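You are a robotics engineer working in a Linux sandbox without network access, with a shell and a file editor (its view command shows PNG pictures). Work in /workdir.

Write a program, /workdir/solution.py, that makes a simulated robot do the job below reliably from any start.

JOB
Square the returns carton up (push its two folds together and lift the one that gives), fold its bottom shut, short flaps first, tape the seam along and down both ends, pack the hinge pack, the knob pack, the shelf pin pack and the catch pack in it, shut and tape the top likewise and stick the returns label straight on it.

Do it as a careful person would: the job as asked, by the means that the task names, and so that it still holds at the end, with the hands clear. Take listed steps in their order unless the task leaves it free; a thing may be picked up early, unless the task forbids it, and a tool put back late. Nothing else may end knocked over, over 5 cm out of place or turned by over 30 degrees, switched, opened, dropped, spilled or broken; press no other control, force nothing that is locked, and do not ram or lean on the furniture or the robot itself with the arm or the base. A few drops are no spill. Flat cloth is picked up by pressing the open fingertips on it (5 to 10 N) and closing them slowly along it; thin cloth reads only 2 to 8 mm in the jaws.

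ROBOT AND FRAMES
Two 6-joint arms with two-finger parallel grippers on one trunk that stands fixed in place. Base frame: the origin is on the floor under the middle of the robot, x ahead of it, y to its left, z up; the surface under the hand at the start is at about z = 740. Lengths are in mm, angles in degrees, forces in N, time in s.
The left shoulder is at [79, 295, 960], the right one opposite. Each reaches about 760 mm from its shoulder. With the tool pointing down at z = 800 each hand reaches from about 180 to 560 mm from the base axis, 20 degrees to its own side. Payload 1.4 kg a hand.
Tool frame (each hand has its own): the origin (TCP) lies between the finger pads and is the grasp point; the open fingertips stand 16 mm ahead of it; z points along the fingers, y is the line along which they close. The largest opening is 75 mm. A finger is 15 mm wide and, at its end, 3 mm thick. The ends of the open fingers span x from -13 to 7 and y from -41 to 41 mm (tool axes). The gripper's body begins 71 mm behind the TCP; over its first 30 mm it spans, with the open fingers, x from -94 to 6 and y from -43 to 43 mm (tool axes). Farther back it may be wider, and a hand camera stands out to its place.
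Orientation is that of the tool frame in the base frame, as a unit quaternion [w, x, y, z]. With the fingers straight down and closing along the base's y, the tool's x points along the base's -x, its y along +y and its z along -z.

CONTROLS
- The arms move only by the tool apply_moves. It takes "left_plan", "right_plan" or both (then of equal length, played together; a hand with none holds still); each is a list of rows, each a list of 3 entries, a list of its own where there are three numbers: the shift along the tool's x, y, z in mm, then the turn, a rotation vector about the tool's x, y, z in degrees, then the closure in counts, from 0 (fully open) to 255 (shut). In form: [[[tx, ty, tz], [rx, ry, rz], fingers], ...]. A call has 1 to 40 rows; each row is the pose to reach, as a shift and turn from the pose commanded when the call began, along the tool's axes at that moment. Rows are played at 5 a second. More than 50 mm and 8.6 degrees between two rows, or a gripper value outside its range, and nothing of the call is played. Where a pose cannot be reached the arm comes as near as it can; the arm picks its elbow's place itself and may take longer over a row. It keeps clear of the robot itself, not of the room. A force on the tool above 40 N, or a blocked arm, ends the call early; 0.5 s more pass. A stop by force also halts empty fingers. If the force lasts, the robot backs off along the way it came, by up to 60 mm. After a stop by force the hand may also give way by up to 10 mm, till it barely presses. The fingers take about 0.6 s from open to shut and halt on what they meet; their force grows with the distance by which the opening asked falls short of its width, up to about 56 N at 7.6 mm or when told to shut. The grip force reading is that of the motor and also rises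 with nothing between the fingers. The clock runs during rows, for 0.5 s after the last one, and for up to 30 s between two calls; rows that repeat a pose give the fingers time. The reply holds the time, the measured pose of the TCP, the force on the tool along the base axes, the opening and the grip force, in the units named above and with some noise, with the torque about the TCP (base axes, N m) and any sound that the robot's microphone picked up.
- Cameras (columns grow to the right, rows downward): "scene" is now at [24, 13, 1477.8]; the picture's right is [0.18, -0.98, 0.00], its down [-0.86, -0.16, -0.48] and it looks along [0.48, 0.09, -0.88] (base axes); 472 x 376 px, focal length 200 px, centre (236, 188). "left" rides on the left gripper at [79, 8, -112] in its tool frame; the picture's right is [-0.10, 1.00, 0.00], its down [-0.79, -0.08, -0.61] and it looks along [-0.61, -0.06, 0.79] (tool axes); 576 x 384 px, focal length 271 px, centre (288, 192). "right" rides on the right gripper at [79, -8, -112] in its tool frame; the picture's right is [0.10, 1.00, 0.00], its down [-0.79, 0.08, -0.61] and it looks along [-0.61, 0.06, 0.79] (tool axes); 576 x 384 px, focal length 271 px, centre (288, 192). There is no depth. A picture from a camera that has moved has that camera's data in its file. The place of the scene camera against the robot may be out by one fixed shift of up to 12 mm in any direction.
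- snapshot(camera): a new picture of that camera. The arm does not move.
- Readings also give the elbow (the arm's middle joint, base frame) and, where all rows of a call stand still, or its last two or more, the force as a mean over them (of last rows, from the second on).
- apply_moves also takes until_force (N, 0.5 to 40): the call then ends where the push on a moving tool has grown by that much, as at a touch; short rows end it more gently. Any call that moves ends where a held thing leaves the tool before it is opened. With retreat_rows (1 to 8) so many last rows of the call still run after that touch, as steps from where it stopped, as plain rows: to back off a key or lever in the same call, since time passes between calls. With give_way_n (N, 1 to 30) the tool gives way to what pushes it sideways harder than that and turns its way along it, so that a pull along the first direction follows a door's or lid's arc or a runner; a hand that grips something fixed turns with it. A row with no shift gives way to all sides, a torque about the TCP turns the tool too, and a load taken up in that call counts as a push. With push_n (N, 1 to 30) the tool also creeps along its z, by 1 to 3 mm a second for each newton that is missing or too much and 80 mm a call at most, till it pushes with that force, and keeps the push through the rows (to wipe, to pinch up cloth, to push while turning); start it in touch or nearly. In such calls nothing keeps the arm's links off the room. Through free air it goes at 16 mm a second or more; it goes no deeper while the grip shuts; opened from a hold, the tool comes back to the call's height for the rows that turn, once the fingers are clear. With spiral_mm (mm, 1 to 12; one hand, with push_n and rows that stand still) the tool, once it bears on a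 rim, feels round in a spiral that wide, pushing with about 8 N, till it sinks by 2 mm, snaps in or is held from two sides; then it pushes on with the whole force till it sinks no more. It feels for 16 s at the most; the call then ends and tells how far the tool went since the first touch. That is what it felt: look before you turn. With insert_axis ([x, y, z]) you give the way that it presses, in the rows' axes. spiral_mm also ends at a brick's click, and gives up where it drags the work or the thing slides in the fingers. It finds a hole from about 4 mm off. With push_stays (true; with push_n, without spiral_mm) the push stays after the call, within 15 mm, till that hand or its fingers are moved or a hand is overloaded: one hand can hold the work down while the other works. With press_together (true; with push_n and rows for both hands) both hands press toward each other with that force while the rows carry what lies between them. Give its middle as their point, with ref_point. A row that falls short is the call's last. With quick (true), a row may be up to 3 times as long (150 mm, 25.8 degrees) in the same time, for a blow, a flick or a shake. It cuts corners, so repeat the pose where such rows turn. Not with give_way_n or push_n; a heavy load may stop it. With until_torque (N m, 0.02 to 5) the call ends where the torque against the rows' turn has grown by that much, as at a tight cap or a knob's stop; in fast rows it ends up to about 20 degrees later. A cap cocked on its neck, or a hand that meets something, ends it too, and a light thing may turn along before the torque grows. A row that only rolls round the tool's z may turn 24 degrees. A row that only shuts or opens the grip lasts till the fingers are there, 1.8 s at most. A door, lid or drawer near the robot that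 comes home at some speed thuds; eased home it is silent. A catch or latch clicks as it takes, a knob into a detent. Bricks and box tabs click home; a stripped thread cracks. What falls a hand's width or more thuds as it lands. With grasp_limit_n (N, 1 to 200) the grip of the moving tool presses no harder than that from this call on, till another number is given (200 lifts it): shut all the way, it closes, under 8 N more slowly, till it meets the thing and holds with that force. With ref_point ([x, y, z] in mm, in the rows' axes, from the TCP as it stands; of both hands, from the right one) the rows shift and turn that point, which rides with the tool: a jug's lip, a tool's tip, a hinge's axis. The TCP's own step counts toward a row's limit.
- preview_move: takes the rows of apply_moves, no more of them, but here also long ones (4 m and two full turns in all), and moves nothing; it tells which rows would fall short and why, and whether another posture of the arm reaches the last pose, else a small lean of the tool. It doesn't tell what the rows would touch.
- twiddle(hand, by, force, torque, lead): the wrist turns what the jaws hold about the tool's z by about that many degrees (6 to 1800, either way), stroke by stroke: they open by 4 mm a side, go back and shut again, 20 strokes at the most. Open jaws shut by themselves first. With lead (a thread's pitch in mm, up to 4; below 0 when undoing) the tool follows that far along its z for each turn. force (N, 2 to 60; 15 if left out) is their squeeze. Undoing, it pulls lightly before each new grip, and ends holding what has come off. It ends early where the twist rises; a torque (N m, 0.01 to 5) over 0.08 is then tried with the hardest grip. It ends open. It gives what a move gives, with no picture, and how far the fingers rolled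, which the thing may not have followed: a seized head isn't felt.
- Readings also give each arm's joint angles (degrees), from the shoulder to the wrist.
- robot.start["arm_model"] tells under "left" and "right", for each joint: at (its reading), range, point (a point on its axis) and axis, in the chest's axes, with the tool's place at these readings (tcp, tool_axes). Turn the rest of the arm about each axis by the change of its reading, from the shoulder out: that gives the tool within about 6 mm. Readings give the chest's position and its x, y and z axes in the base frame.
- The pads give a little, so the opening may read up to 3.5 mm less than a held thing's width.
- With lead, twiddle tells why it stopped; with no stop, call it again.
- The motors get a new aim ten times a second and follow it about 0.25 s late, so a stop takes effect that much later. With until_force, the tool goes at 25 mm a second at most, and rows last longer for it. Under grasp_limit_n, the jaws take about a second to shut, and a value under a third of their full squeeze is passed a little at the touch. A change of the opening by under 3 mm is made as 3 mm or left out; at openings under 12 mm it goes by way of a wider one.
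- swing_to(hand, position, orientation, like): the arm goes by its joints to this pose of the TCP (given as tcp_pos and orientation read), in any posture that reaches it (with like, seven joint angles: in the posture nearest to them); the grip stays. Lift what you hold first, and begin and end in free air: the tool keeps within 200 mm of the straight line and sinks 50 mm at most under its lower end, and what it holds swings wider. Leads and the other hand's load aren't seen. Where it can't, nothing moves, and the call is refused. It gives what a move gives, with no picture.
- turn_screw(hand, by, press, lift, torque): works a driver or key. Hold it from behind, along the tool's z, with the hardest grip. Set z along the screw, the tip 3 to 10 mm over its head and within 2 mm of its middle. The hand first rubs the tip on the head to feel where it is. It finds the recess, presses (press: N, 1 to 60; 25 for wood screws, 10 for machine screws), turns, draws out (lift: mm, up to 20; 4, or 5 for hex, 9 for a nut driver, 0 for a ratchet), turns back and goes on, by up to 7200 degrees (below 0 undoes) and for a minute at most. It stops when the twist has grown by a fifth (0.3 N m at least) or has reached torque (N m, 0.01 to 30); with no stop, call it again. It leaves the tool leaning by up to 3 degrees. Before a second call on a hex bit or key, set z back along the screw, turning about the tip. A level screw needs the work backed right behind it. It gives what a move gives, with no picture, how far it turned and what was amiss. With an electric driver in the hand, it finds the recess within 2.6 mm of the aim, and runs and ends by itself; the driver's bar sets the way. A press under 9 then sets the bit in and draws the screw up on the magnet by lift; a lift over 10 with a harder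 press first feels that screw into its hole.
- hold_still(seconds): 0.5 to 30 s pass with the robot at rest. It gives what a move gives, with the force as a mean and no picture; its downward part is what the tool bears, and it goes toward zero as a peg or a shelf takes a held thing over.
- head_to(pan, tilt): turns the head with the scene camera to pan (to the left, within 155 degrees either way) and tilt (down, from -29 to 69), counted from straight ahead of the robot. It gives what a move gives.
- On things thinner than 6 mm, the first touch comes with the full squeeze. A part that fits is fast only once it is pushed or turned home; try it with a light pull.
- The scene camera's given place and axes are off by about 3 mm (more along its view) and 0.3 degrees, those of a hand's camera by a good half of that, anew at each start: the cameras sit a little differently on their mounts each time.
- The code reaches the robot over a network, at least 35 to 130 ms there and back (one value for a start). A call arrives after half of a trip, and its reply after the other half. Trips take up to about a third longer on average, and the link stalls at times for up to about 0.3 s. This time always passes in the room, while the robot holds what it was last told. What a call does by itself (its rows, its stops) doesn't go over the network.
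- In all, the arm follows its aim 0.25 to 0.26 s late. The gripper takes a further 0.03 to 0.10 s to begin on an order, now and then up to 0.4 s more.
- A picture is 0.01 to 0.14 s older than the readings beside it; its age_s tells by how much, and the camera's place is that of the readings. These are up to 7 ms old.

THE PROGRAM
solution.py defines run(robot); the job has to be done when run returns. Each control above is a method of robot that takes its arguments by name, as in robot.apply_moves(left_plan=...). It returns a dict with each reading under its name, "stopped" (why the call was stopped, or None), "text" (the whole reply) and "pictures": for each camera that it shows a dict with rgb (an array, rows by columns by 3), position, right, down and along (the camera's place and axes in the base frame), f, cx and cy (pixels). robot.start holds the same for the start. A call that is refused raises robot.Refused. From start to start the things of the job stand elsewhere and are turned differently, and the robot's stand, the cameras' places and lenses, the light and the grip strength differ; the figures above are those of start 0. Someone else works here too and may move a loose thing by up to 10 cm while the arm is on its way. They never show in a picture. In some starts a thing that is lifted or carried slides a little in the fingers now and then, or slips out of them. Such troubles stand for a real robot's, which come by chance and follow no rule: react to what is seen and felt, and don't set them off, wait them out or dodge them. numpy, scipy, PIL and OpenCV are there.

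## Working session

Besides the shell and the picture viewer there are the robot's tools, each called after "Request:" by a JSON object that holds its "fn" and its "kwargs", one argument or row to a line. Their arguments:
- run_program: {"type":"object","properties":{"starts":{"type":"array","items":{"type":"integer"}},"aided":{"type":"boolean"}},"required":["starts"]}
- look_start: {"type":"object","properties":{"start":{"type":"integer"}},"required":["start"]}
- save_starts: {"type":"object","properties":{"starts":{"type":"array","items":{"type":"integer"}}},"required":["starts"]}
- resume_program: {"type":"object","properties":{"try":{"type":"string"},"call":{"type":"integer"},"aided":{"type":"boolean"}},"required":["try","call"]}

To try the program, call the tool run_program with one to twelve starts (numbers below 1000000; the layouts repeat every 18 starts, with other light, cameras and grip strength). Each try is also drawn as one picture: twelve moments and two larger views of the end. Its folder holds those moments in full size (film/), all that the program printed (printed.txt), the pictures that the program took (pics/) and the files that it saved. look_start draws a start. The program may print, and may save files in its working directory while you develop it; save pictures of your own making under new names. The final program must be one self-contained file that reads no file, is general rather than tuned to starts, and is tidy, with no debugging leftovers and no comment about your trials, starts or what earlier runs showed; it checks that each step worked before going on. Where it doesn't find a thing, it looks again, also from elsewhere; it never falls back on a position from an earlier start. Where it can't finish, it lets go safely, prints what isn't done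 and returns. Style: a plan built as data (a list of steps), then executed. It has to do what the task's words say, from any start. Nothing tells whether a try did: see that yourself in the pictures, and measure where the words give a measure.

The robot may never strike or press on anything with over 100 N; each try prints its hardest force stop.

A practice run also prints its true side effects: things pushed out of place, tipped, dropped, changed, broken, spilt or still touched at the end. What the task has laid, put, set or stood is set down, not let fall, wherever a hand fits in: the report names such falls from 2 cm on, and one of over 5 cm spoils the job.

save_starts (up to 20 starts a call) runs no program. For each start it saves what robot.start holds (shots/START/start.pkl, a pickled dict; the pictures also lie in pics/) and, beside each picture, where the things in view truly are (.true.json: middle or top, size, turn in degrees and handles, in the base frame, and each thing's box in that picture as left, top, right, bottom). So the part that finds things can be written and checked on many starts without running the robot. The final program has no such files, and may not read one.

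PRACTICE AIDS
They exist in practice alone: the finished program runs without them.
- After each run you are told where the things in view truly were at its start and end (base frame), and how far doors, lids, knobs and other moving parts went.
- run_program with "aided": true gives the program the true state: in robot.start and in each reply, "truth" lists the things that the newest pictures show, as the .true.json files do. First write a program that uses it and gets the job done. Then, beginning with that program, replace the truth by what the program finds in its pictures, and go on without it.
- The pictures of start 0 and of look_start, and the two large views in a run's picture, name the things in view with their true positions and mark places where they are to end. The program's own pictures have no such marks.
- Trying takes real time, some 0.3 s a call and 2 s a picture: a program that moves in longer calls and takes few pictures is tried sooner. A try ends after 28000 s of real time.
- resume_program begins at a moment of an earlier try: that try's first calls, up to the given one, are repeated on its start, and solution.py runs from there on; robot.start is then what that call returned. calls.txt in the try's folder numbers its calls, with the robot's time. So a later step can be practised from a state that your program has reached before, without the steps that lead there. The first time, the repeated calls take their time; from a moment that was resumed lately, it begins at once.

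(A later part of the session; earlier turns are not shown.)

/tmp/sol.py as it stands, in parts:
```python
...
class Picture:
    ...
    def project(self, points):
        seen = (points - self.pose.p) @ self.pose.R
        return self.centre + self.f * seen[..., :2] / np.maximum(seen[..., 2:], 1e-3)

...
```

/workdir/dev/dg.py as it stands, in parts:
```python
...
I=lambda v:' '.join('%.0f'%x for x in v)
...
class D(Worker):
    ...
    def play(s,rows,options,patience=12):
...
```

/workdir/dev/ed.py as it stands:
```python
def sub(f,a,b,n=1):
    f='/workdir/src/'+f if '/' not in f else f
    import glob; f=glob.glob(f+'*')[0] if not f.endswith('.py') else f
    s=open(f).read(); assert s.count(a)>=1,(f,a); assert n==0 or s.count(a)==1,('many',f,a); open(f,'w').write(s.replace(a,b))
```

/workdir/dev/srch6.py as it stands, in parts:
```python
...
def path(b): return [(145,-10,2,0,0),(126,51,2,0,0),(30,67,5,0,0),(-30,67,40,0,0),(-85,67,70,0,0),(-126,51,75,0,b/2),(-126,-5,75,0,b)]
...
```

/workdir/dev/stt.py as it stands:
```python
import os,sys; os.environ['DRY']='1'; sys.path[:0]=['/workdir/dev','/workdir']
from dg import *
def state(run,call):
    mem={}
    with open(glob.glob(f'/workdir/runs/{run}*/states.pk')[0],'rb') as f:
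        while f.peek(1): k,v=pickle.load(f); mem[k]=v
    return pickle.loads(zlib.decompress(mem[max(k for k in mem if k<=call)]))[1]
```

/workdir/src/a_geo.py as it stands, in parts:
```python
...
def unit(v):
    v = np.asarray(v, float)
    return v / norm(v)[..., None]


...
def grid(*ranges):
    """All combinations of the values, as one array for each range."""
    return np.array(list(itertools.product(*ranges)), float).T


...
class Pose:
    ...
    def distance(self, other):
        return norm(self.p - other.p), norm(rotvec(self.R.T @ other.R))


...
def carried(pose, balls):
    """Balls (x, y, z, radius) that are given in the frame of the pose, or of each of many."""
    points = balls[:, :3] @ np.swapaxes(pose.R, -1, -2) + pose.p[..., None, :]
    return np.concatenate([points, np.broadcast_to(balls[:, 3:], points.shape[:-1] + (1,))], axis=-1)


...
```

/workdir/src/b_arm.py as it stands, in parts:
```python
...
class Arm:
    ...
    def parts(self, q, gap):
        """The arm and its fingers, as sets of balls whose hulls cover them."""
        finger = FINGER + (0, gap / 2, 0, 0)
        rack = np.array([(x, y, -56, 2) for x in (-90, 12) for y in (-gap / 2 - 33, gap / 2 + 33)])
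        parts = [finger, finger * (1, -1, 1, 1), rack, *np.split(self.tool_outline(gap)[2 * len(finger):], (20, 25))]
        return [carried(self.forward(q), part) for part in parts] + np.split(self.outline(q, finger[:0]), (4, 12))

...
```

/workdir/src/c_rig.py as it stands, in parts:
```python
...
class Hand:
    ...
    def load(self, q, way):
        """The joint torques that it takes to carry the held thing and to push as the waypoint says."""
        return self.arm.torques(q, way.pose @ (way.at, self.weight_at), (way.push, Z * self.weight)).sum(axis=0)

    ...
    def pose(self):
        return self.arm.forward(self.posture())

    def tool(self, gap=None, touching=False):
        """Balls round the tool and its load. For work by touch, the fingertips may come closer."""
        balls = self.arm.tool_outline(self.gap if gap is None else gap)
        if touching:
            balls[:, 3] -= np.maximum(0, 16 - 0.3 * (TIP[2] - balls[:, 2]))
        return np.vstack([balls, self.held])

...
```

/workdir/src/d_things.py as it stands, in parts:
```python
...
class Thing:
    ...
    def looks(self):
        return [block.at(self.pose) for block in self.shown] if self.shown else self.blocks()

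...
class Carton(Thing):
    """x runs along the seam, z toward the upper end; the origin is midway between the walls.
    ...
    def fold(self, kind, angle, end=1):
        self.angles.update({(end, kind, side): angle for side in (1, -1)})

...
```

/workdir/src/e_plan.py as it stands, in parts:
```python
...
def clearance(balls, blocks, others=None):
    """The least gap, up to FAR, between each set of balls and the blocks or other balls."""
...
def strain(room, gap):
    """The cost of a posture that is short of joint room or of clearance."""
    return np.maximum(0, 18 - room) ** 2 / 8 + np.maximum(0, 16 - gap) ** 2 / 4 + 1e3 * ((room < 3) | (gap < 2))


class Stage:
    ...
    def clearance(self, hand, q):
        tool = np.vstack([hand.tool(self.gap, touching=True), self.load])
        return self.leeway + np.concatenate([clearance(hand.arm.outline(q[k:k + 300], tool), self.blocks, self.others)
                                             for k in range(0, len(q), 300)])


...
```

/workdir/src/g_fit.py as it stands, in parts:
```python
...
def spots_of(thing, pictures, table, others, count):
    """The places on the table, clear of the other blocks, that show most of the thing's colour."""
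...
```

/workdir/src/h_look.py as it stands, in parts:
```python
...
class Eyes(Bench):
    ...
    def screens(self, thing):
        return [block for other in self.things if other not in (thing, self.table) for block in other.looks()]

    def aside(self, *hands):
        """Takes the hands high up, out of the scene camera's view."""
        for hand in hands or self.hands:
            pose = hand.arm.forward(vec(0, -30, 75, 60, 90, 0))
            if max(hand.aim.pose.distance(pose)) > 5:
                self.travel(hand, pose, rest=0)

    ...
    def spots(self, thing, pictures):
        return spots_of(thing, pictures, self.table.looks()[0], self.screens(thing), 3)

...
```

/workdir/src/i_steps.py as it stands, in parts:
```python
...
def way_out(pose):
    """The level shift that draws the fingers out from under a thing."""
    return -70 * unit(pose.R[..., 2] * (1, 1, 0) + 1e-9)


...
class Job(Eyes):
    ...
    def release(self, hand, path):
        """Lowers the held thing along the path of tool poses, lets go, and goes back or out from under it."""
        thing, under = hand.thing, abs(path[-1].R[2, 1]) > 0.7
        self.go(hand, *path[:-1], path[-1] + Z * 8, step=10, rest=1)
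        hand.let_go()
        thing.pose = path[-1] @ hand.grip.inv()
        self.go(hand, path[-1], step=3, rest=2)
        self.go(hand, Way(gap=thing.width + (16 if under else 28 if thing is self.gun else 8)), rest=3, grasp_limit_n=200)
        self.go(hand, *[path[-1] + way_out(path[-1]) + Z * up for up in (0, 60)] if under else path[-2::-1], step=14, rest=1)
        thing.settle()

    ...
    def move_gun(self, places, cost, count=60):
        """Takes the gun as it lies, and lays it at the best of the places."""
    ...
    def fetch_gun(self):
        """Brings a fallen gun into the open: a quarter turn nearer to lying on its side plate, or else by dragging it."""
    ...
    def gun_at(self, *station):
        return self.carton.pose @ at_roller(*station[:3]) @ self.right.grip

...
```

```bash
cd /workdir && cat > /tmp/e1.py <<'EOF'
import sys; sys.path.insert(0,'/workdir/dev')
from ed import sub
sub('h_','''    def spots(self, thing, pictures):
        return spots_of(thing, pictures, self.table.looks()[0], self.screens(thing), 3)
''','''    def spots(self, thing, twin, pictures):
        return spots_of(twin, pictures, self.table.looks()[0], self.screens(thing), 3)
''')
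sub('h_','for spot in self.spots(twin, pictures):','for spot in self.spots(thing, twin, pictures):')
sub('h_','for spot in self.spots(thing, pictures) if','for spot in self.spots(thing, thing, pictures) if')
sub('i_','''        facing, lean, back, skew = grid((0, 1), range(-55, 56, 10), (0, 20), (0, -25, 25))''','''        facing, lean, back, skew = grid((0, 1), range(-55, 56, 10), (0, 14, 28), (0, -25, 25))''')
sub('i_','''back ** 2 / 30 + skew ** 2 / 20
        effort += strain(90, 8 + clearance(carried(grips, hand.tool(50)), gun.parts[1:]))
''','''back ** 2 / 30 + skew ** 2 / 20
        effort += strain(90, 8 + clearance(carried(grips, hand.tool(50)), gun.parts[1:]))
        effort += strain(90, clearance(carried(grips, hand.tool(50, True)), [Gun.SIDE] * bool(gun.roll)))
''')
sub('d_','''    PLATE = box((19, -9, -27.5), (120, 60, 3))
''','''    PLATE, SIDE = box((19, -9, -27.5), (120, 60, 3)), box((19, -9, -22), (120, 60, 14))
''')
sub('i_','''        for _ in range(6):
            with contextlib.suppress(NoRoom):
                if not self.gun.roll:
                    self.move_gun(places, cost)
                    if max(self.gun.pose.distance(self.gun.rest)) < 15:
                        return
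                    continue
            self.fetch_gun()
''','''        for _ in range(9):
            with contextlib.suppress(Moved):
                with contextlib.suppress(NoRoom):
                    if not self.gun.roll:
                        self.move_gun(places, cost)
                        if max(self.gun.pose.distance(self.gun.rest)) < 15:
                            return
                        continue
                self.fetch_gun()
''')
EOF
python3 /tmp/e1.py; cat dev/gunmap.py; sed -n 17,28p src/a_geo.py
```

```text
import os,sys,io,contextlib as cl
os.environ['DRY']='1'; os.environ.setdefault('LOUD','1000'); sys.path[:0]=['/workdir/dev','/workdir']
from importlib.machinery import SourceFileLoader
dr=SourceFileLoader('dr','/workdir/dr').load_module()
from dg import *
import tempfile; os.chdir(tempfile.mkdtemp())
seed,N=int(sys.argv[1]),int(sys.argv[2]); rng=np.random.default_rng(seed)
class G(D):
    def best_grip(s,st,what,hands=None):
        h,i=super().best_grip(st,what,hands); s.costs.append(f'{rate(h,st)[i]:.0f}'); return h,i
for k in range(N):
    n=int(rng.choice([9,14,3,10,7,4,16])); g=G(dr.Dry(n)); g.survey(); g.costs=[]
    g.carton.lean=0; g.carton.pose=level(420,-140,TABLE+134,-85); g.carton.fold(0,88); g.carton.fold(1,47)
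    for p in g.packs.values(): g.things.remove(p)
    while True:
        roll=int(rng.choice([0,180,90,-90])); g.gun.pose=level(rng.uniform(260,620),rng.uniform(-720,-330),769,rng.uniform(-180,180)); vars(g.gun).update(vars(g.gun.rolled(roll)))
        if clearance(g.gun.balls(),g.blocks(g.gun,g.table))>0 and g.overhang(g.gun.pose@g.gun.balance*(1,1,0)+Z*730)<1: break
    o=f'L{n} {I(g.gun.pose.p[:2])} y{g.gun.pose.yaw:.0f} r{roll} handle r={norm((g.gun.pose@Gun.HANDLE)[:2]-(60,-300)):.0f}:'; t=time.time()
    try:
        with cl.redirect_stdout(io.StringIO()) as f: g.park_gun()
        r='ok'
    except Failure as e: r='FAIL '+str(e)[-25:]
    print(o,r,g.costs,f.getvalue().count('DRAG'),f'{time.time()-t:.0f}s',flush=True)
class Failure(Exception):
    """A step did not work."""


class NoRoom(Failure):
    """The arms cannot do a thing where it is wanted."""


class Moved(Failure):
    """A thing is not where the step was planned for."""
```

```bash
cd /workdir && cat > /tmp/e1.py <<'EOF'
import sys,re; sys.path.insert(0,'/workdir/dev')
from ed import sub
sub('i_','''        effort += strain(90, clearance(carried(grips, hand.tool(50, True)), [Gun.SIDE] * bool(gun.roll)))
''','''        effort += 4 * strain(90, 6 + clearance(carried(grips, hand.tool(50)), [Gun.SIDE] * bool(gun.roll)))
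''')
sub('i_','''        for _ in range(9):
            with contextlib.suppress(Moved):
                with contextlib.suppress(NoRoom):
                    if not self.gun.roll:
                        self.move_gun(places, cost)
                        if max(self.gun.pose.distance(self.gun.rest)) < 15:
                            return
                        continue
                self.fetch_gun()
''','''        gun, cramped = self.gun, False
        for _ in range(10):
            try:
                if gun.roll or cramped:
                    self.fetch_gun()
                    cramped = False
                    continue
                self.move_gun(places, cost)
                if max(gun.pose.distance(gun.rest)) < 15:
                    return
            except (NoRoom, Moved) as trouble:
                cramped = isinstance(trouble, NoRoom)
''')
EOF
python3 /tmp/e1.py; export OMP_NUM_THREADS=1; (python3 dev/gunmap.py 1 14 > /tmp/g1.txt 2>&1 &) ; python3 dev/gunmap.py 2 14 > /tmp/g2.txt 2>&1; sleep 20; cat /tmp/g1.txt /tmp/g2.txt | cut -c1-130
```

```text
L10 602 -664 y162 r90 handle r=740: ok ['97', '10'] 2 5s
L14 412 -397 y-33 r180 handle r=286: ok ['81', '9', '10'] 0 5s
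L7 544 -602 y-17 r-90 handle r=481: ok ['9', '10'] 0 4s
L3 405 -641 y-86 r-90 handle r=419: ok ['9', '10'] 0 4s
L9 361 -531 y173 r0 handle r=454: ok ['10'] 0 1s
L4 521 -509 y-80 r90 handle r=462: ok ['4', '10'] 0 4s
L16 609 -519 y-138 r90 handle r=637: ok ['43', '10'] 1 4s
L14 540 -481 y150 r180 handle r=602: ok ['107', '60', '12'] 0 6s
L7 450 -541 y-158 r180 handle r=532: ok ['107', '60', '12'] 0 6s
L9 567 -489 y-86 r180 handle r=528: ok ['94', '9', '10'] 0 7s
L7 443 -521 y91 r180 handle r=483: ok ['96', '20', '10'] 0 7s
L4 555 -454 y103 r0 handle r=586: ok ['41'] 0 1s
L14 549 -645 y-151 r-90 handle r=644: ok ['61', '12'] 1 4s
L14 359 -717 y52 r-90 handle r=548: ok ['61', '10'] 0 4s
L4 367 -402 y-147 r180 handle r=401: ok ['101', '62', '13'] 0 7s
L3 522 -647 y-160 r90 handle r=632: ok ['42', '10'] 1 5s
L10 497 -501 y-126 r180 handle r=524: ok ['93', '9', '10'] 0 6s
L4 501 -555 y48 r180 handle r=480: ok ['85', '9', '10'] 0 6s
L16 506 -567 y-113 r-90 handle r=515: ok ['41', '10'] 0 3s
L3 299 -679 y-107 r180 handle r=410: ok ['85', '9', '10'] 0 5s
L10 505 -389 y52 r-90 handle r=420: ok ['9', '10'] 0 3s
L10 446 -489 y130 r180 handle r=510: ok ['107', '60', '12'] 0 6s
L14 581 -481 y119 r180 handle r=613: ok ['107', '60', '12'] 0 6s
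L10 509 -588 y8 r180 handle r=454: ok ['85', '9', '10'] 0 5s
L9 296 -705 y73 r0 handle r=548: ok ['16'] 0 1s
L7 583 -394 y-41 r180 handle r=466: ok ['81', '9', '10'] 0 5s
L7 473 -421 y-33 r-90 handle r=342: ok ['9', '10'] 0 3s
L3 322 -649 y37 r0 handle r=465: ok ['10'] 0 1s
```

Request:
{"fn": "resume_program", "kwargs": {
  "try": "128_start63",
  "call": 283,
  "aided": true
}}

```text
start 63: the program crashed; ended at 695 s after 88 calls; force stops 0; side effects: none; picture: runs/130_start63/film.png
truly, at the start (base frame, mm): returns carton middle [368.0, -105.0, 742.0], turned -84.0 degrees; hinge pack middle [299.0, 176.0, 760.0], turned 33.0 degrees; returns carton inside top [321.0, -110.0, 823.0], turned -84.0 degrees; knob pack middle [405.0, 278.0, 759.0], turned -152.0 degrees; shelf pin pack middle [564.0, -10.0, 755.0], turned -14.0 degrees; catch pack middle [417.0, 178.0, 757.0], turned 150.0 degrees; returns label middle [510.0, 120.0, 815.0], turned -90.0 degrees; returns carton left bottom flap middle [275.0, -85.0, 748.0], turned to 0.0 degrees (shut 90.0, open 0.0); returns carton front bottom flap middle [275.0, -115.0, 742.0], turned to 0.0 degrees (shut 90.0, open 0.0); returns carton left wall middle [365.0, -76.0, 748.0], turned to 2.0 degrees (shut 90.0, open 0.0); returns carton back bottom flap middle [291.0, -274.0, 751.0], turned to 0.0 degrees (shut 90.0, open 0.0); returns carton back wall middle [385.0, -264.0, 751.0], turned to 178.0 degrees (shut 90.0, open 0.0); returns carton left top flap middle [454.0, -66.0, 748.0], turned to 0.0 degrees (shut 90.0, open 0.0); returns carton front top flap middle [461.0, -96.0, 742.0], turned to 0.0 degrees (shut 90.0, open 0.0); returns carton back top flap middle [478.0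, -255.0, 751.0], turned to 0.0 degrees (shut 90.0, open 0.0); label feeder middle [536.0, 120.0, 777.0], turned -90.0 degrees
truly, at the end (base frame, mm): returns carton middle [336.0, -162.0, 874.0], turned -73.0 degrees; hinge pack middle [299.0, 176.0, 760.0], turned 33.0 degrees; knob pack middle [405.0, 278.0, 759.0], turned -152.0 degrees; shelf pin pack middle [564.0, -10.0, 755.0], turned -14.0 degrees; catch pack middle [417.0, 178.0, 757.0], turned 150.0 degrees; returns label middle [510.0, 120.0, 815.0], turned -90.0 degrees; red tape gun middle [545.0, -546.0, 789.0], turned 99.0 degrees; returns carton right bottom flap middle [438.0, -208.0, 924.0], turned to 88.8 degrees (shut 90.0, open 0.0); returns carton back bottom flap middle [464.0, -129.0, 952.0], turned to 52.8 degrees (shut 90.0, open 0.0); returns carton front bottom flap middle [367.0, -152.0, 952.0], turned to 52.9 degrees (shut 90.0, open 0.0); returns carton back wall middle [494.0, -119.0, 874.0], turned to 92.4 degrees (shut 90.0, open 0.0); carton leaflet middle [729.0, -230.0, 873.0], turned -90.0 degrees; returns carton left bottom flap middle [393.0, -73.0, 924.0], turned to 88.8 degrees (shut 90.0, open 0.0); returns carton front top flap middle [337.0, -162.0, 780.0], turned to 0.1 degrees (shut 90.0, open 0.0)
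truly, parts that move: returns carton left bottom flap turns from 90 (shut) to 0 (open) degrees: 0 at the start, 0 to 88.8 on the way, 88.8 at the end; returns carton front bottom flap turns from 90 (shut) to 0 (open) degrees: 0 at the start, 0 to 52.9 on the way, 52.9 at the end; returns carton left wall turns from 90 (shut) to 0 (open) degrees: 2 at the start, 2 to 2 on the way, 2 at the end; returns carton back bottom flap turns from 90 (shut) to 0 (open) degrees: 0 at the start, 0 to 52.8 on the way, 52.8 at the end; returns carton back wall turns from 90 (shut) to 0 (open) degrees: 178 at the start, 92.4 to 178 on the way, 92.4 at the end; returns carton left top flap turns from 90 (shut) to 0 (open) degrees: 0 at the start, 0 to 0 on the way, 0 at the end; returns carton front top flap turns from 90 (shut) to 0 (open) degrees: 0 at the start, 0 to 0.1 on the way, 0.1 at the end; returns carton back top flap turns from 90 (shut) to 0 (open) degrees: 0 at the start, 0 to 0 on the way, 0 at the end
Traceback (most recent call last):
  File "solution.py", line 8, in run
    drops(g,[0.55,0.7,0.85])
    ~~~~~^^^^^^^^^^^^^^^^^^^
  File "/workdir/dev/dg.py", line 246, in drops
    g.play({R:got[0][:max(1,int(part*len(got[0])))]},{})
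    ~~~~~~^^^^^^^^^^^^^^^^^^^^^^^^^^^^^^^^^^^^^^^^^^^^^^
  File "/workdir/dev/dg.py", line 107, in play
    try: super().play(rows,options,patience)
         ~~~~~~~~~~~~^^^^^^^^^^^^^^^^^^^^^^^
  File "/workdir/src/c_rig.py", line 147, in play
    raise Failure("a move was cut short: " + why)
a_geo.Failure: a move was cut short: stopped in row 19 (right hand): the held thing left the tool; the commanded pose is now the measured one
```

```bash
cd /workdir && ./lg 1 170 | grep -v " roll \| carton 4" | head -90
```

```text
/workdir/runs/130_start63
STEP 15 take the hands away 283
END 283 501 done
DROP 0.55
   look 287 sr 0.81 tape g 348 -661 769 y21 ERR 1 2 0|0 0 0 moved 3 1
   look 292 sr 0.82 tape g 347 -663 823 y21 ERR -0 1 -0|-1 1 0 moved 3 1
      slip 2 1 gap 21.8/54
  at 488 -500 1001 z -8 3 5 x 1 9 -4
    TEXT 294 ['heard: thud']
STEP 5 tape the bottom 294
tape the bottom: trip
   look 304 s 0.65 tape g 411 -666 769 y119 moved 302 132
== recovered at call 304, clock 529, real 51, cpu 13
  grip r move the tape gun: cost 107 room 47 46 45 44 22 22 22 22 22 clear 31 45 45 45 9 33 45 45 9
   look 307 sr 0.67 tape g 407 -671 769 y119 ERR -0 0 2|-84 159 0 tilt176 moved 6 0
   look 312 sr 0.69 tape g 404 -672 831 y122 ERR 1 4 -0|-80 132 7 tilt155 moved 2 6
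      slip 10 6 gap 21.8/53
   look 315 sr 0.76 tape g 373 -569 843 y149 ERR 0 1 -7|100 -46 -16 tilt108 moved 25 13
      slip 6 13 gap 21.8/54
  !! room right -46.0
   look 321 sr 0.56 tape g 434 -513 789 y130 ERR 27 18 -0|78 -48 -29 tilt90 moved 65 5
  !! room right -13.2
   look 323 s 0.72 tape g 407 -531 789 y145 moved 33 10
  grip r move the tape gun: cost 60 room 38 36 34 32 20 20 20 20 21 clear 39 45 45 45 33 45 45 45 33
   look 326 sr 0.71 tape g 408 -530 789 y146 ERR 1 1 -0|83 -36 -16 tilt90 moved 1 1
   look 331 sr 0.74 tape g 409 -531 842 y147 ERR 1 1 -0|83 -36 -16 tilt90 moved 4 1
      slip 4 1 gap 33.7/54
   look 334 sr 0.83 tape g 351 -553 852 y121 ERR 1 1 -3|14 -25 1 tilt28 moved 3 1
      slip 3 1 gap 33.7/54
   look 340 sr 0.35 tape g 384 -574 769 y-75 ERR 29 -60 -35|0 0 148 tilt31 moved 42 165
   look 342 s 0.61 tape g 361 -473 789 y136 moved 80 90
  grip r move the tape gun: cost 32 room 26 22 19 16 25 25 25 25 25 clear 44 45 45 45 38 45 45 45 38
   look 345 sr 0.77 tape g 372 -504 769 y135 ERR -0 1 0|0 0 -0 moved 38 92
   look 348 sr 0.81 tape g 372 -505 769 y134 ERR 0 0 0|0 0 -0 moved 1 0
   look 353 sr 0.81 tape g 375 -507 821 y135 ERR 0 -1 0|-1 -1 -0 tilt1 moved 5 1
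      slip 4 1 gap 21.8/54
   look 356 sr 0.83 tape g 348 -660 827 y20 ERR 0 1 -1|-0 0 0 moved 2 1
      slip 1 1 gap 21.8/54
   look 362 sr 0.81 tape g 347 -661 769 y20 ERR 1 1 0|0 0 0 moved 3 0
== park_gun at call 362, clock 681, real 304, cpu 76
RECOVERED 362
DROP 0.7
   look 365 sr 0.81 tape g 347 -661 769 y20 ERR -0 1 0|0 0 0 moved 1 0
   look 370 sr 0.82 tape g 347 -663 822 y20 ERR 1 1 -0|-0 1 0 moved 4 0
      slip 4 0 gap 21.8/54
[371] r p=504 -454 1066 e=-0 -0 -0|-0 0 -0 F=0 -0 -1 g=0/29 q=-30 1 112 -5 65 28
    STOP 371 stopped in row 19 (right hand): the held thing left the tool; the commanded pose is now the measured one
```

```bash
cd /workdir && ls runs/130_start63/pics | grep png | tr '\n' ' '; cat > /tmp/t2.py <<'EOF'
import sys; sys.path.insert(0,'/workdir/dev')
from stt import *
ims=[]
for n in (334,340,315,321):
    d=pickle.load(open(f'runs/130_start63/look{n}.pk','rb'))
    for p in d['pictures']:
        if p.camera=='scene': 
            c=p.project(vec(370,-560,800)).astype(int); x0=min(c[0]-75,472-150); ims.append(cv2.resize(p.rgb[c[1]-50:c[1]+50,x0:x0+150,::-1],(450,300),interpolation=cv2.INTER_CUBIC))
        else: ims.append(cv2.resize(p.rgb[:,:,::-1],(450,300)))
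cv2.imwrite('/tmp/a.png',np.vstack([np.hstack(ims[:4]),np.hstack(ims[4:8])]))
for n in range(331,341):
    h=state('130',n)['right']; p=h.pose(); print(n,I(p.p),'z',I(p.R[:,2]*100),'y',I(p.R[:,1]*100),'gap',h.gap,'F',I(h.force),'e',I(p.p-h.aim.pose.p))
EOF
python3 /tmp/t2.py
```

```text
323_scene.png 326_scene.png 327_right.png 331_scene.png 332_right.png 341_scene.png 342_scene.png 343_scene.png 344_scene.png 346_scene.png 347_right.png 351_scene.png 352_right.png 354_scene.png 355_right.png 360_scene.png 361_right.png 363_scene.png 365_scene.png 366_right.png 370_scene.png 371_right.png 373_scene.png 374_right.png 379_scene.png 380_right.png 382_scene.png 384_scene.png 385_right.png 387_scene.png 388_right.png 392_scene.png 393_right.png 395_scene.png 396_right.png 401_scene.png 402_right.png 404_scene.png 405_right.png 409_scene.png 410_right.png 331 476 -575 833 z 20 -13 -97 y 56 83 0 gap 33.7 F 1 -2 -6 e 2 -0 -3
332 405 -609 862 z -33 -86 -39 y 42 24 -87 gap 33.7 F 0 0 -4 e 1 0 -1
333 405 -609 862 z -33 -86 -39 y 42 24 -87 gap 33.7 F 0 0 -4 e 1 0 -1
334 405 -609 862 z -33 -86 -39 y 42 24 -87 gap 33.7 F 0 0 -4 e 1 0 -1
335 405 -607 810 z -35 -85 -40 y 42 24 -88 gap 33.7 F -5 0 -3 e 2 -0 -0
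336 405 -608 800 z -34 -85 -40 y 44 23 -87 gap 33.7 F 0 1 0 e 2 -1 -2
337 405 -607 799 z -35 -85 -40 y 43 23 -87 gap 48.8 F -4 -1 0 e 2 -0 -2
338 431 -541 856 z -35 -85 -39 y 42 23 -88 gap 48.8 F 2 -0 -2 e 1 1 -6
339 431 -541 856 z -35 -85 -39 y 42 23 -88 gap 48.8 F 2 -0 -2 e 1 1 -6
340 431 -541 856 z -35 -85 -39 y 42 23 -88 gap 48.8 F 2 -0 -2 e 1 1 -6
```

View /tmp/a.png

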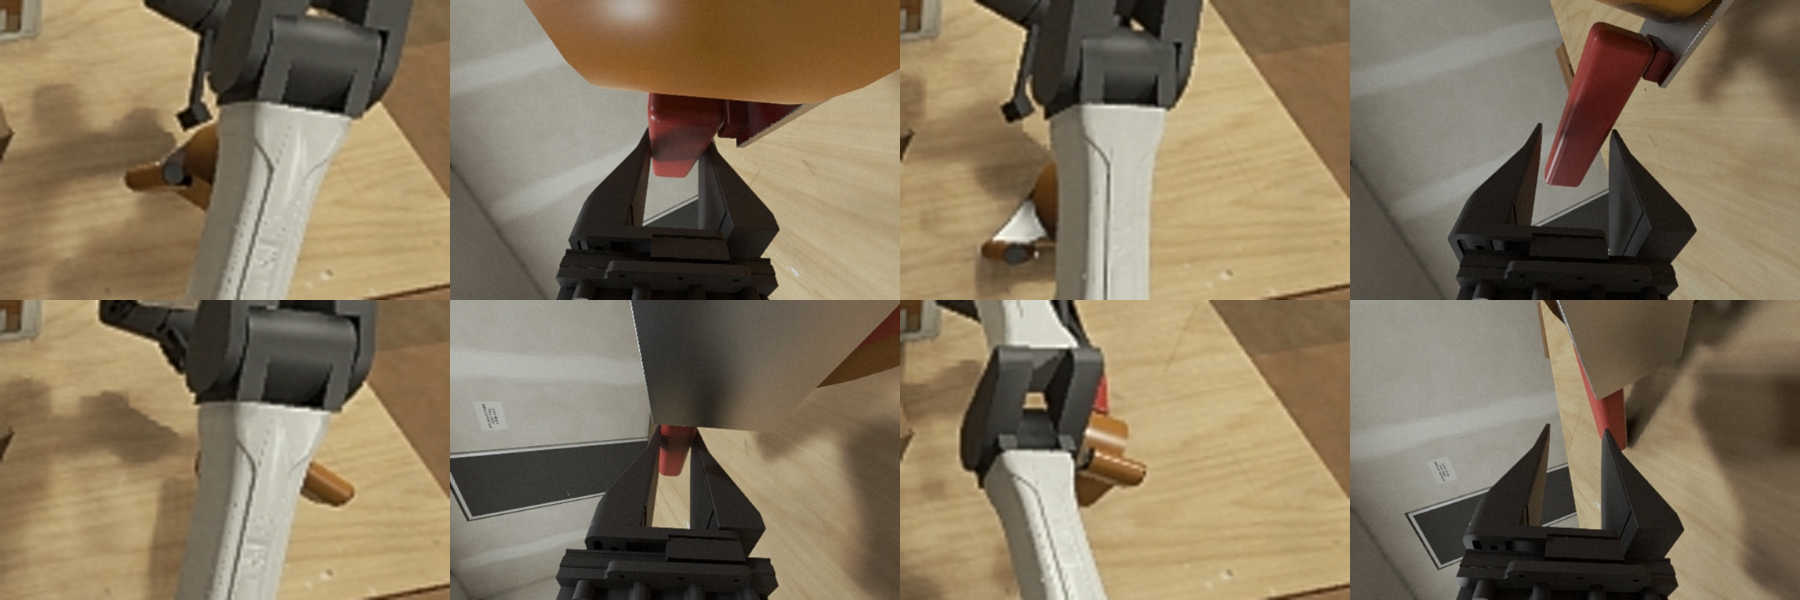

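```bash
cd /workdir && cat > /tmp/e1.py <<'EOF'
import sys,re; sys.path.insert(0,'/workdir/dev')
from ed import sub
sub('i_','return -70 * unit(pose.R[..., 2] * (1, 1, 0) + 1e-9)','return -100 * unit(pose.R[..., 2] * (1, 1, 0) + 1e-9)')
sub('i_','(16 if under else 28 if thing is self.gun else 8)','(28 if thing is self.gun else 8)')
sub('/workdir/dev/dg.py',"""        g.play({R:got[0][:max(1,int(part*len(got[0])))]},{})
""","""        with contextlib.suppress(Failure): g.play({R:got[0][:max(1,int(part*len(got[0])))]},{})
""")
EOF
python3 /tmp/e1.py; export OMP_NUM_THREADS=1; (python3 dev/gunmap.py 1 14 > /tmp/g1.txt 2>&1 &) ; python3 dev/gunmap.py 2 14 > /tmp/g2.txt 2>&1; sleep 15; cat /tmp/g1.txt /tmp/g2.txt | grep -c ok; grep -h FAIL /tmp/g?.txt; POST='drops(g,[1.0,0.85,0.7,0.4])' ./mk 128_start63 283 99 99
```

```text
28
```

Request:
{"fn": "resume_program", "kwargs": {
  "try": "128_start63",
  "call": 283,
  "aided": true
}}

```text
start 63: the program crashed; ended at 614 s after 62 calls; force stops 0; side effects: none; picture: runs/131_start63/film.png
truly, at the start (base frame, mm): returns carton middle [368.0, -105.0, 742.0], turned -84.0 degrees; hinge pack middle [299.0, 176.0, 760.0], turned 33.0 degrees; returns carton inside top [321.0, -110.0, 823.0], turned -84.0 degrees; knob pack middle [405.0, 278.0, 759.0], turned -152.0 degrees; shelf pin pack middle [564.0, -10.0, 755.0], turned -14.0 degrees; catch pack middle [417.0, 178.0, 757.0], turned 150.0 degrees; returns label middle [510.0, 120.0, 815.0], turned -90.0 degrees; returns carton left bottom flap middle [275.0, -85.0, 748.0], turned to 0.0 degrees (shut 90.0, open 0.0); returns carton front bottom flap middle [275.0, -115.0, 742.0], turned to 0.0 degrees (shut 90.0, open 0.0);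 returns carton left wall middle [365.0, -76.0, 748.0], turned to 2.0 degrees (shut 90.0, open 0.0); returns carton back bottom flap middle [291.0, -274.0, 751.0], turned to 0.0 degrees (shut 90.0, open 0.0); returns carton back wall middle [385.0, -264.0, 751.0], turned to 178.0 degrees (shut 90.0, open 0.0); returns carton left top flap middle [454.0, -66.0, 748.0], turned to 0.0 degrees (shut 90.0, open 0.0); returns carton front top flap middle [461.0, -96.0, 742.0], turned to 0.0 degrees (shut 90.0, open 0.0); returns carton back top flap middle [478.0, -255.0, 751.0], turned to 0.0 degrees (shut 90.0, open 0.0); label feeder middle [536.0, 120.0, 777.0], turned -90.0 degrees
truly, at the end (base frame, mm): returns carton middle [325.0, -118.0, 874.0], turned -66.0 degrees; hinge pack middle [299.0, 176.0, 760.0], turned 33.0 degrees; knob pack middle [405.0, 278.0, 759.0], turned -152.0 degrees; shelf pin pack middle [564.0, -10.0, 755.0], turned -14.0 degrees; catch pack middle [417.0, 178.0, 757.0], turned 150.0 degrees; returns label middle [510.0, 120.0, 815.0], turned -90.0 degrees; red tape gun middle [347.0, -680.0, 769.0], turned 19.0 degrees
truly, parts that move: returns carton left bottom flap turns from 90 (shut) to 0 (open) degrees: 0 at the start, 0 to 88.8 on the way, 88.7 at the end; returns carton front bottom flap turns from 90 (shut) to 0 (open) degrees: 0 at the start, 0 to 52.9 on the way, 52.5 at the end; returns carton left wall turns from 90 (shut) to 0 (open) degrees: 2 at the start, 2 to 88 on the way, 88 at the end; returns carton back bottom flap turns from 90 (shut) to 0 (open) degrees: 0 at the start, 0 to 52.8 on the way, 52.5 at the end; returns carton back wall turns from 90 (shut) to 0 (open) degrees: 178 at the start, 92 to 178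 on the way, 92 at the end; returns carton left top flap turns from 90 (shut) to 0 (open) degrees: 0 at the start, 0 to 1.3 on the way, 1.3 at the end; returns carton front top flap turns from 90 (shut) to 0 (open) degrees: 0 at the start, 0 to 0.2 on the way, 0.2 at the end; returns carton back top flap turns from 90 (shut) to 0 (open) degrees: 0 at the start, 0 to 0.6 on the way, 0.6 at the end
Traceback (most recent call last):
  File "solution.py", line 8, in run
    drops(g,[1.0,0.85,0.7,0.4])
    ~~~~~^^^^^^^^^^^^^^^^^^^^^^
  File "/workdir/dev/dg.py", line 244, in drops
    g.aside(g.left); g.pick(R,g.gun,g.gun.pose@WORK_GRIP)
                     ~~~~~~^^^^^^^^^^^^^^^^^^^^^^^^^^^^^^
  File "/workdir/dev/dg.py", line 214, in pick
    r=super().pick(hand,thing,pose,*a)
  File "/workdir/src/i_steps.py", line 164, in pick
    self.go(hand, pose + Z * 20, pose + hover(pose), step=11, rest=2)
    ~~~~~~~^^^^^^^^^^^^^^^^^^^^^^^^^^^^^^^^^^^^^^^^^^^^^^^^^^^^^^^^^^
  File "/workdir/src/c_rig.py", line 98, in go
    self.move({hand: ways}, **options)
    ~~~~~~~~~^^^^^^^^^^^^^^^^^^^^^^^^^
  File "/workdir/src/c_rig.py", line 119, in move
    self.play({hand: ways + ways[-1:] * rest for hand, ways in rows.items()}, options)
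    ~~~~~~~~~^^^^^^^^^^^^^^^^^^^^^^^^^^^^^^^^^^^^^^^^^^^^^^^^^^^^^^^^^^^^^^^^^^^^^^^^^
  File "/workdir/dev/dg.py", line 107, in play
    try: super().play(rows,options,patience)
         ~~~~~~~~~~~~^^^^^^^^^^^^^^^^^^^^^^^
  File "/workdir/src/c_rig.py", line 147, in play
    raise Failure("a move was cut short: " + why)
a_geo.Failure: a move was cut short: stopped in row 8 (right hand): the held thing left the tool; the commanded pose is now the measured one
```

```bash
cd /workdir && ./lg 1 150 | grep -v " roll \| carton 41\|slip [0-6] [0-4] " | head -90
```

```text
/workdir/runs/131_start63
STEP 15 take the hands away 283
END 283 501 done
DROP 1.0
   look 287 sr 0.81 tape g 348 -661 769 y21 ERR 1 2 0|0 0 0 moved 3 1
   look 292 sr 0.82 tape g 347 -663 823 y21 ERR 0 0 -0|-0 1 -1 moved 2 1
  at 476 -338 1023 z -10 -3 0 x -0 -0 -10
    TEXT 295 ['heard: thud']
STEP 5 tape the bottom 295
tape the bottom: trip
   look 302 s 0.67 carton 400 -85 870 y-65 [1 88 88 83 59] moved 57 7
   look 303 s 0.72 carton 400 -85 870 y-65 [1 88 88 83 57] moved 1 0
   look 305 s 0.75 tape g 458 -455 789 y79 moved 279 117
== recovered at call 305, clock 532, real 57, cpu 14
  grip r move the tape gun: cost 31 room 32 28 25 21 25 25 25 25 19 clear 44 45 45 45 38 45 45 45 38
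   look 308 sr 0.82 tape g 459 -455 789 y79 ERR 1 1 -0|-1 -90 -17 tilt90 moved 1 0
   look 313 sr 0.81 tape g 460 -458 841 y79 ERR 0 0 -1|-2 -91 -16 tilt90 moved 3 1
   look 316 sr 0.77 tape g 380 -549 850 y143 ERR -3 1 -5|27 -12 -9 tilt28 moved 3 9
      slip 13 9 gap 33.7/54
   look 322 sr 0.74 tape g 390 -516 769 y176 ERR -0 3 0|0 0 3 moved 35 26
   look 325 sr 0.79 tape g 390 -519 769 y173 ERR 0 -0 0|0 0 -0 moved 3 3
   look 330 sr 0.80 tape g 393 -520 823 y173 ERR 1 -0 -0|-1 -0 0 tilt1 moved 3 0
   look 333 sr 0.83 tape g 348 -659 825 y21 ERR 0 1 -1|-1 2 -0 tilt1 moved 3 1
   look 339 sr 0.81 tape g 347 -661 769 y20 ERR 1 1 0|0 0 0 moved 3 0
== park_gun at call 339, clock 605, real 164, cpu 28
RECOVERED 339
DROP 0.85
   look 342 sr 0.81 tape g 347 -661 769 y20 ERR 0 1 0|0 0 0 moved 0 0
[345] r p=309 -697 829 e=-0 0 -0|-0 0 -0 F=0 -1 -2 g=0/42 q=-66 47 72 57 85 92
    STOP 345 stopped in row 8 (right hand): the held thing left the tool; the commanded pose is now the measured one
```

```bash
cd /workdir && cat > /tmp/e1.py <<'EOF'
import sys,re; sys.path.insert(0,'/workdir/dev')
from ed import sub
sub('i_','''        self.aside(left)
        self.go(right, *[self.gun_at(*station) for station in ((-140, 6, 55), (-175, 22, 40), (-175, 100, 30))],
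                step=15, turn=6, rest=1)
        self.put(right, gun.rest)
        self.inspect_tape()

    def inspect_tape(self):
        carton = self.carton
        carton.fold(Carton.SHORT, 90), carton.fold(Carton.LONG, 90)
        self.aside()
''','''        self.aside(left)
        self.go(right, self.gun_at(-140, 6, 55), self.gun_at(-175, 22, 40), step=15, turn=6)
        carton.fold(Carton.SHORT, 90), carton.fold(Carton.LONG, 90)
        carton.taped = True
        self.go(right, self.gun_at(-175, 100, 30), step=15, turn=6, rest=1)
        self.put(right, gun.rest)

    def inspect_tape(self):
        carton = self.carton
        self.aside()
        carton.taped = False
''')
sub('j_','''("shift", 134), ("tape",)]),''','''("shift", 134), ("tape",), ("inspect_tape",)]),''')
sub('j_','''("shift", 55), ("tape",)]),''','''("shift", 55), ("tape",), ("inspect_tape",)]),''')
EOF
python3 /tmp/e1.py; sed -i 's/s\/= tape \/\/g;/s\/= tape \/\/g; s\/= inspect_tape \/\/g;/' drall; ./mk - 0 0 99; LOUD=80 W=200 ./drall 0 3 2>&1 | tail -12
```

```text
 0 park_gun 350 -660 20 slide 410 -210 -90 stand_up 430 -120 -82 park_gun 350 -660 769 20 turn_over  DRAG catch pack 513 266 757 -> 473 286 757 shift 55 440 -140 -86 park_gun 350 -660 20 shift 55 440 
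 3 park_gun 350 -660 20 slide 380 -260 -94 stand_up 400 -180 -90 park_gun 350 -660 769 20 turn_over shift 55 390 -160 -94 park_gun 350 -660 769 20 shift 55 390 -160 795 -94 END 394 988 done 
```

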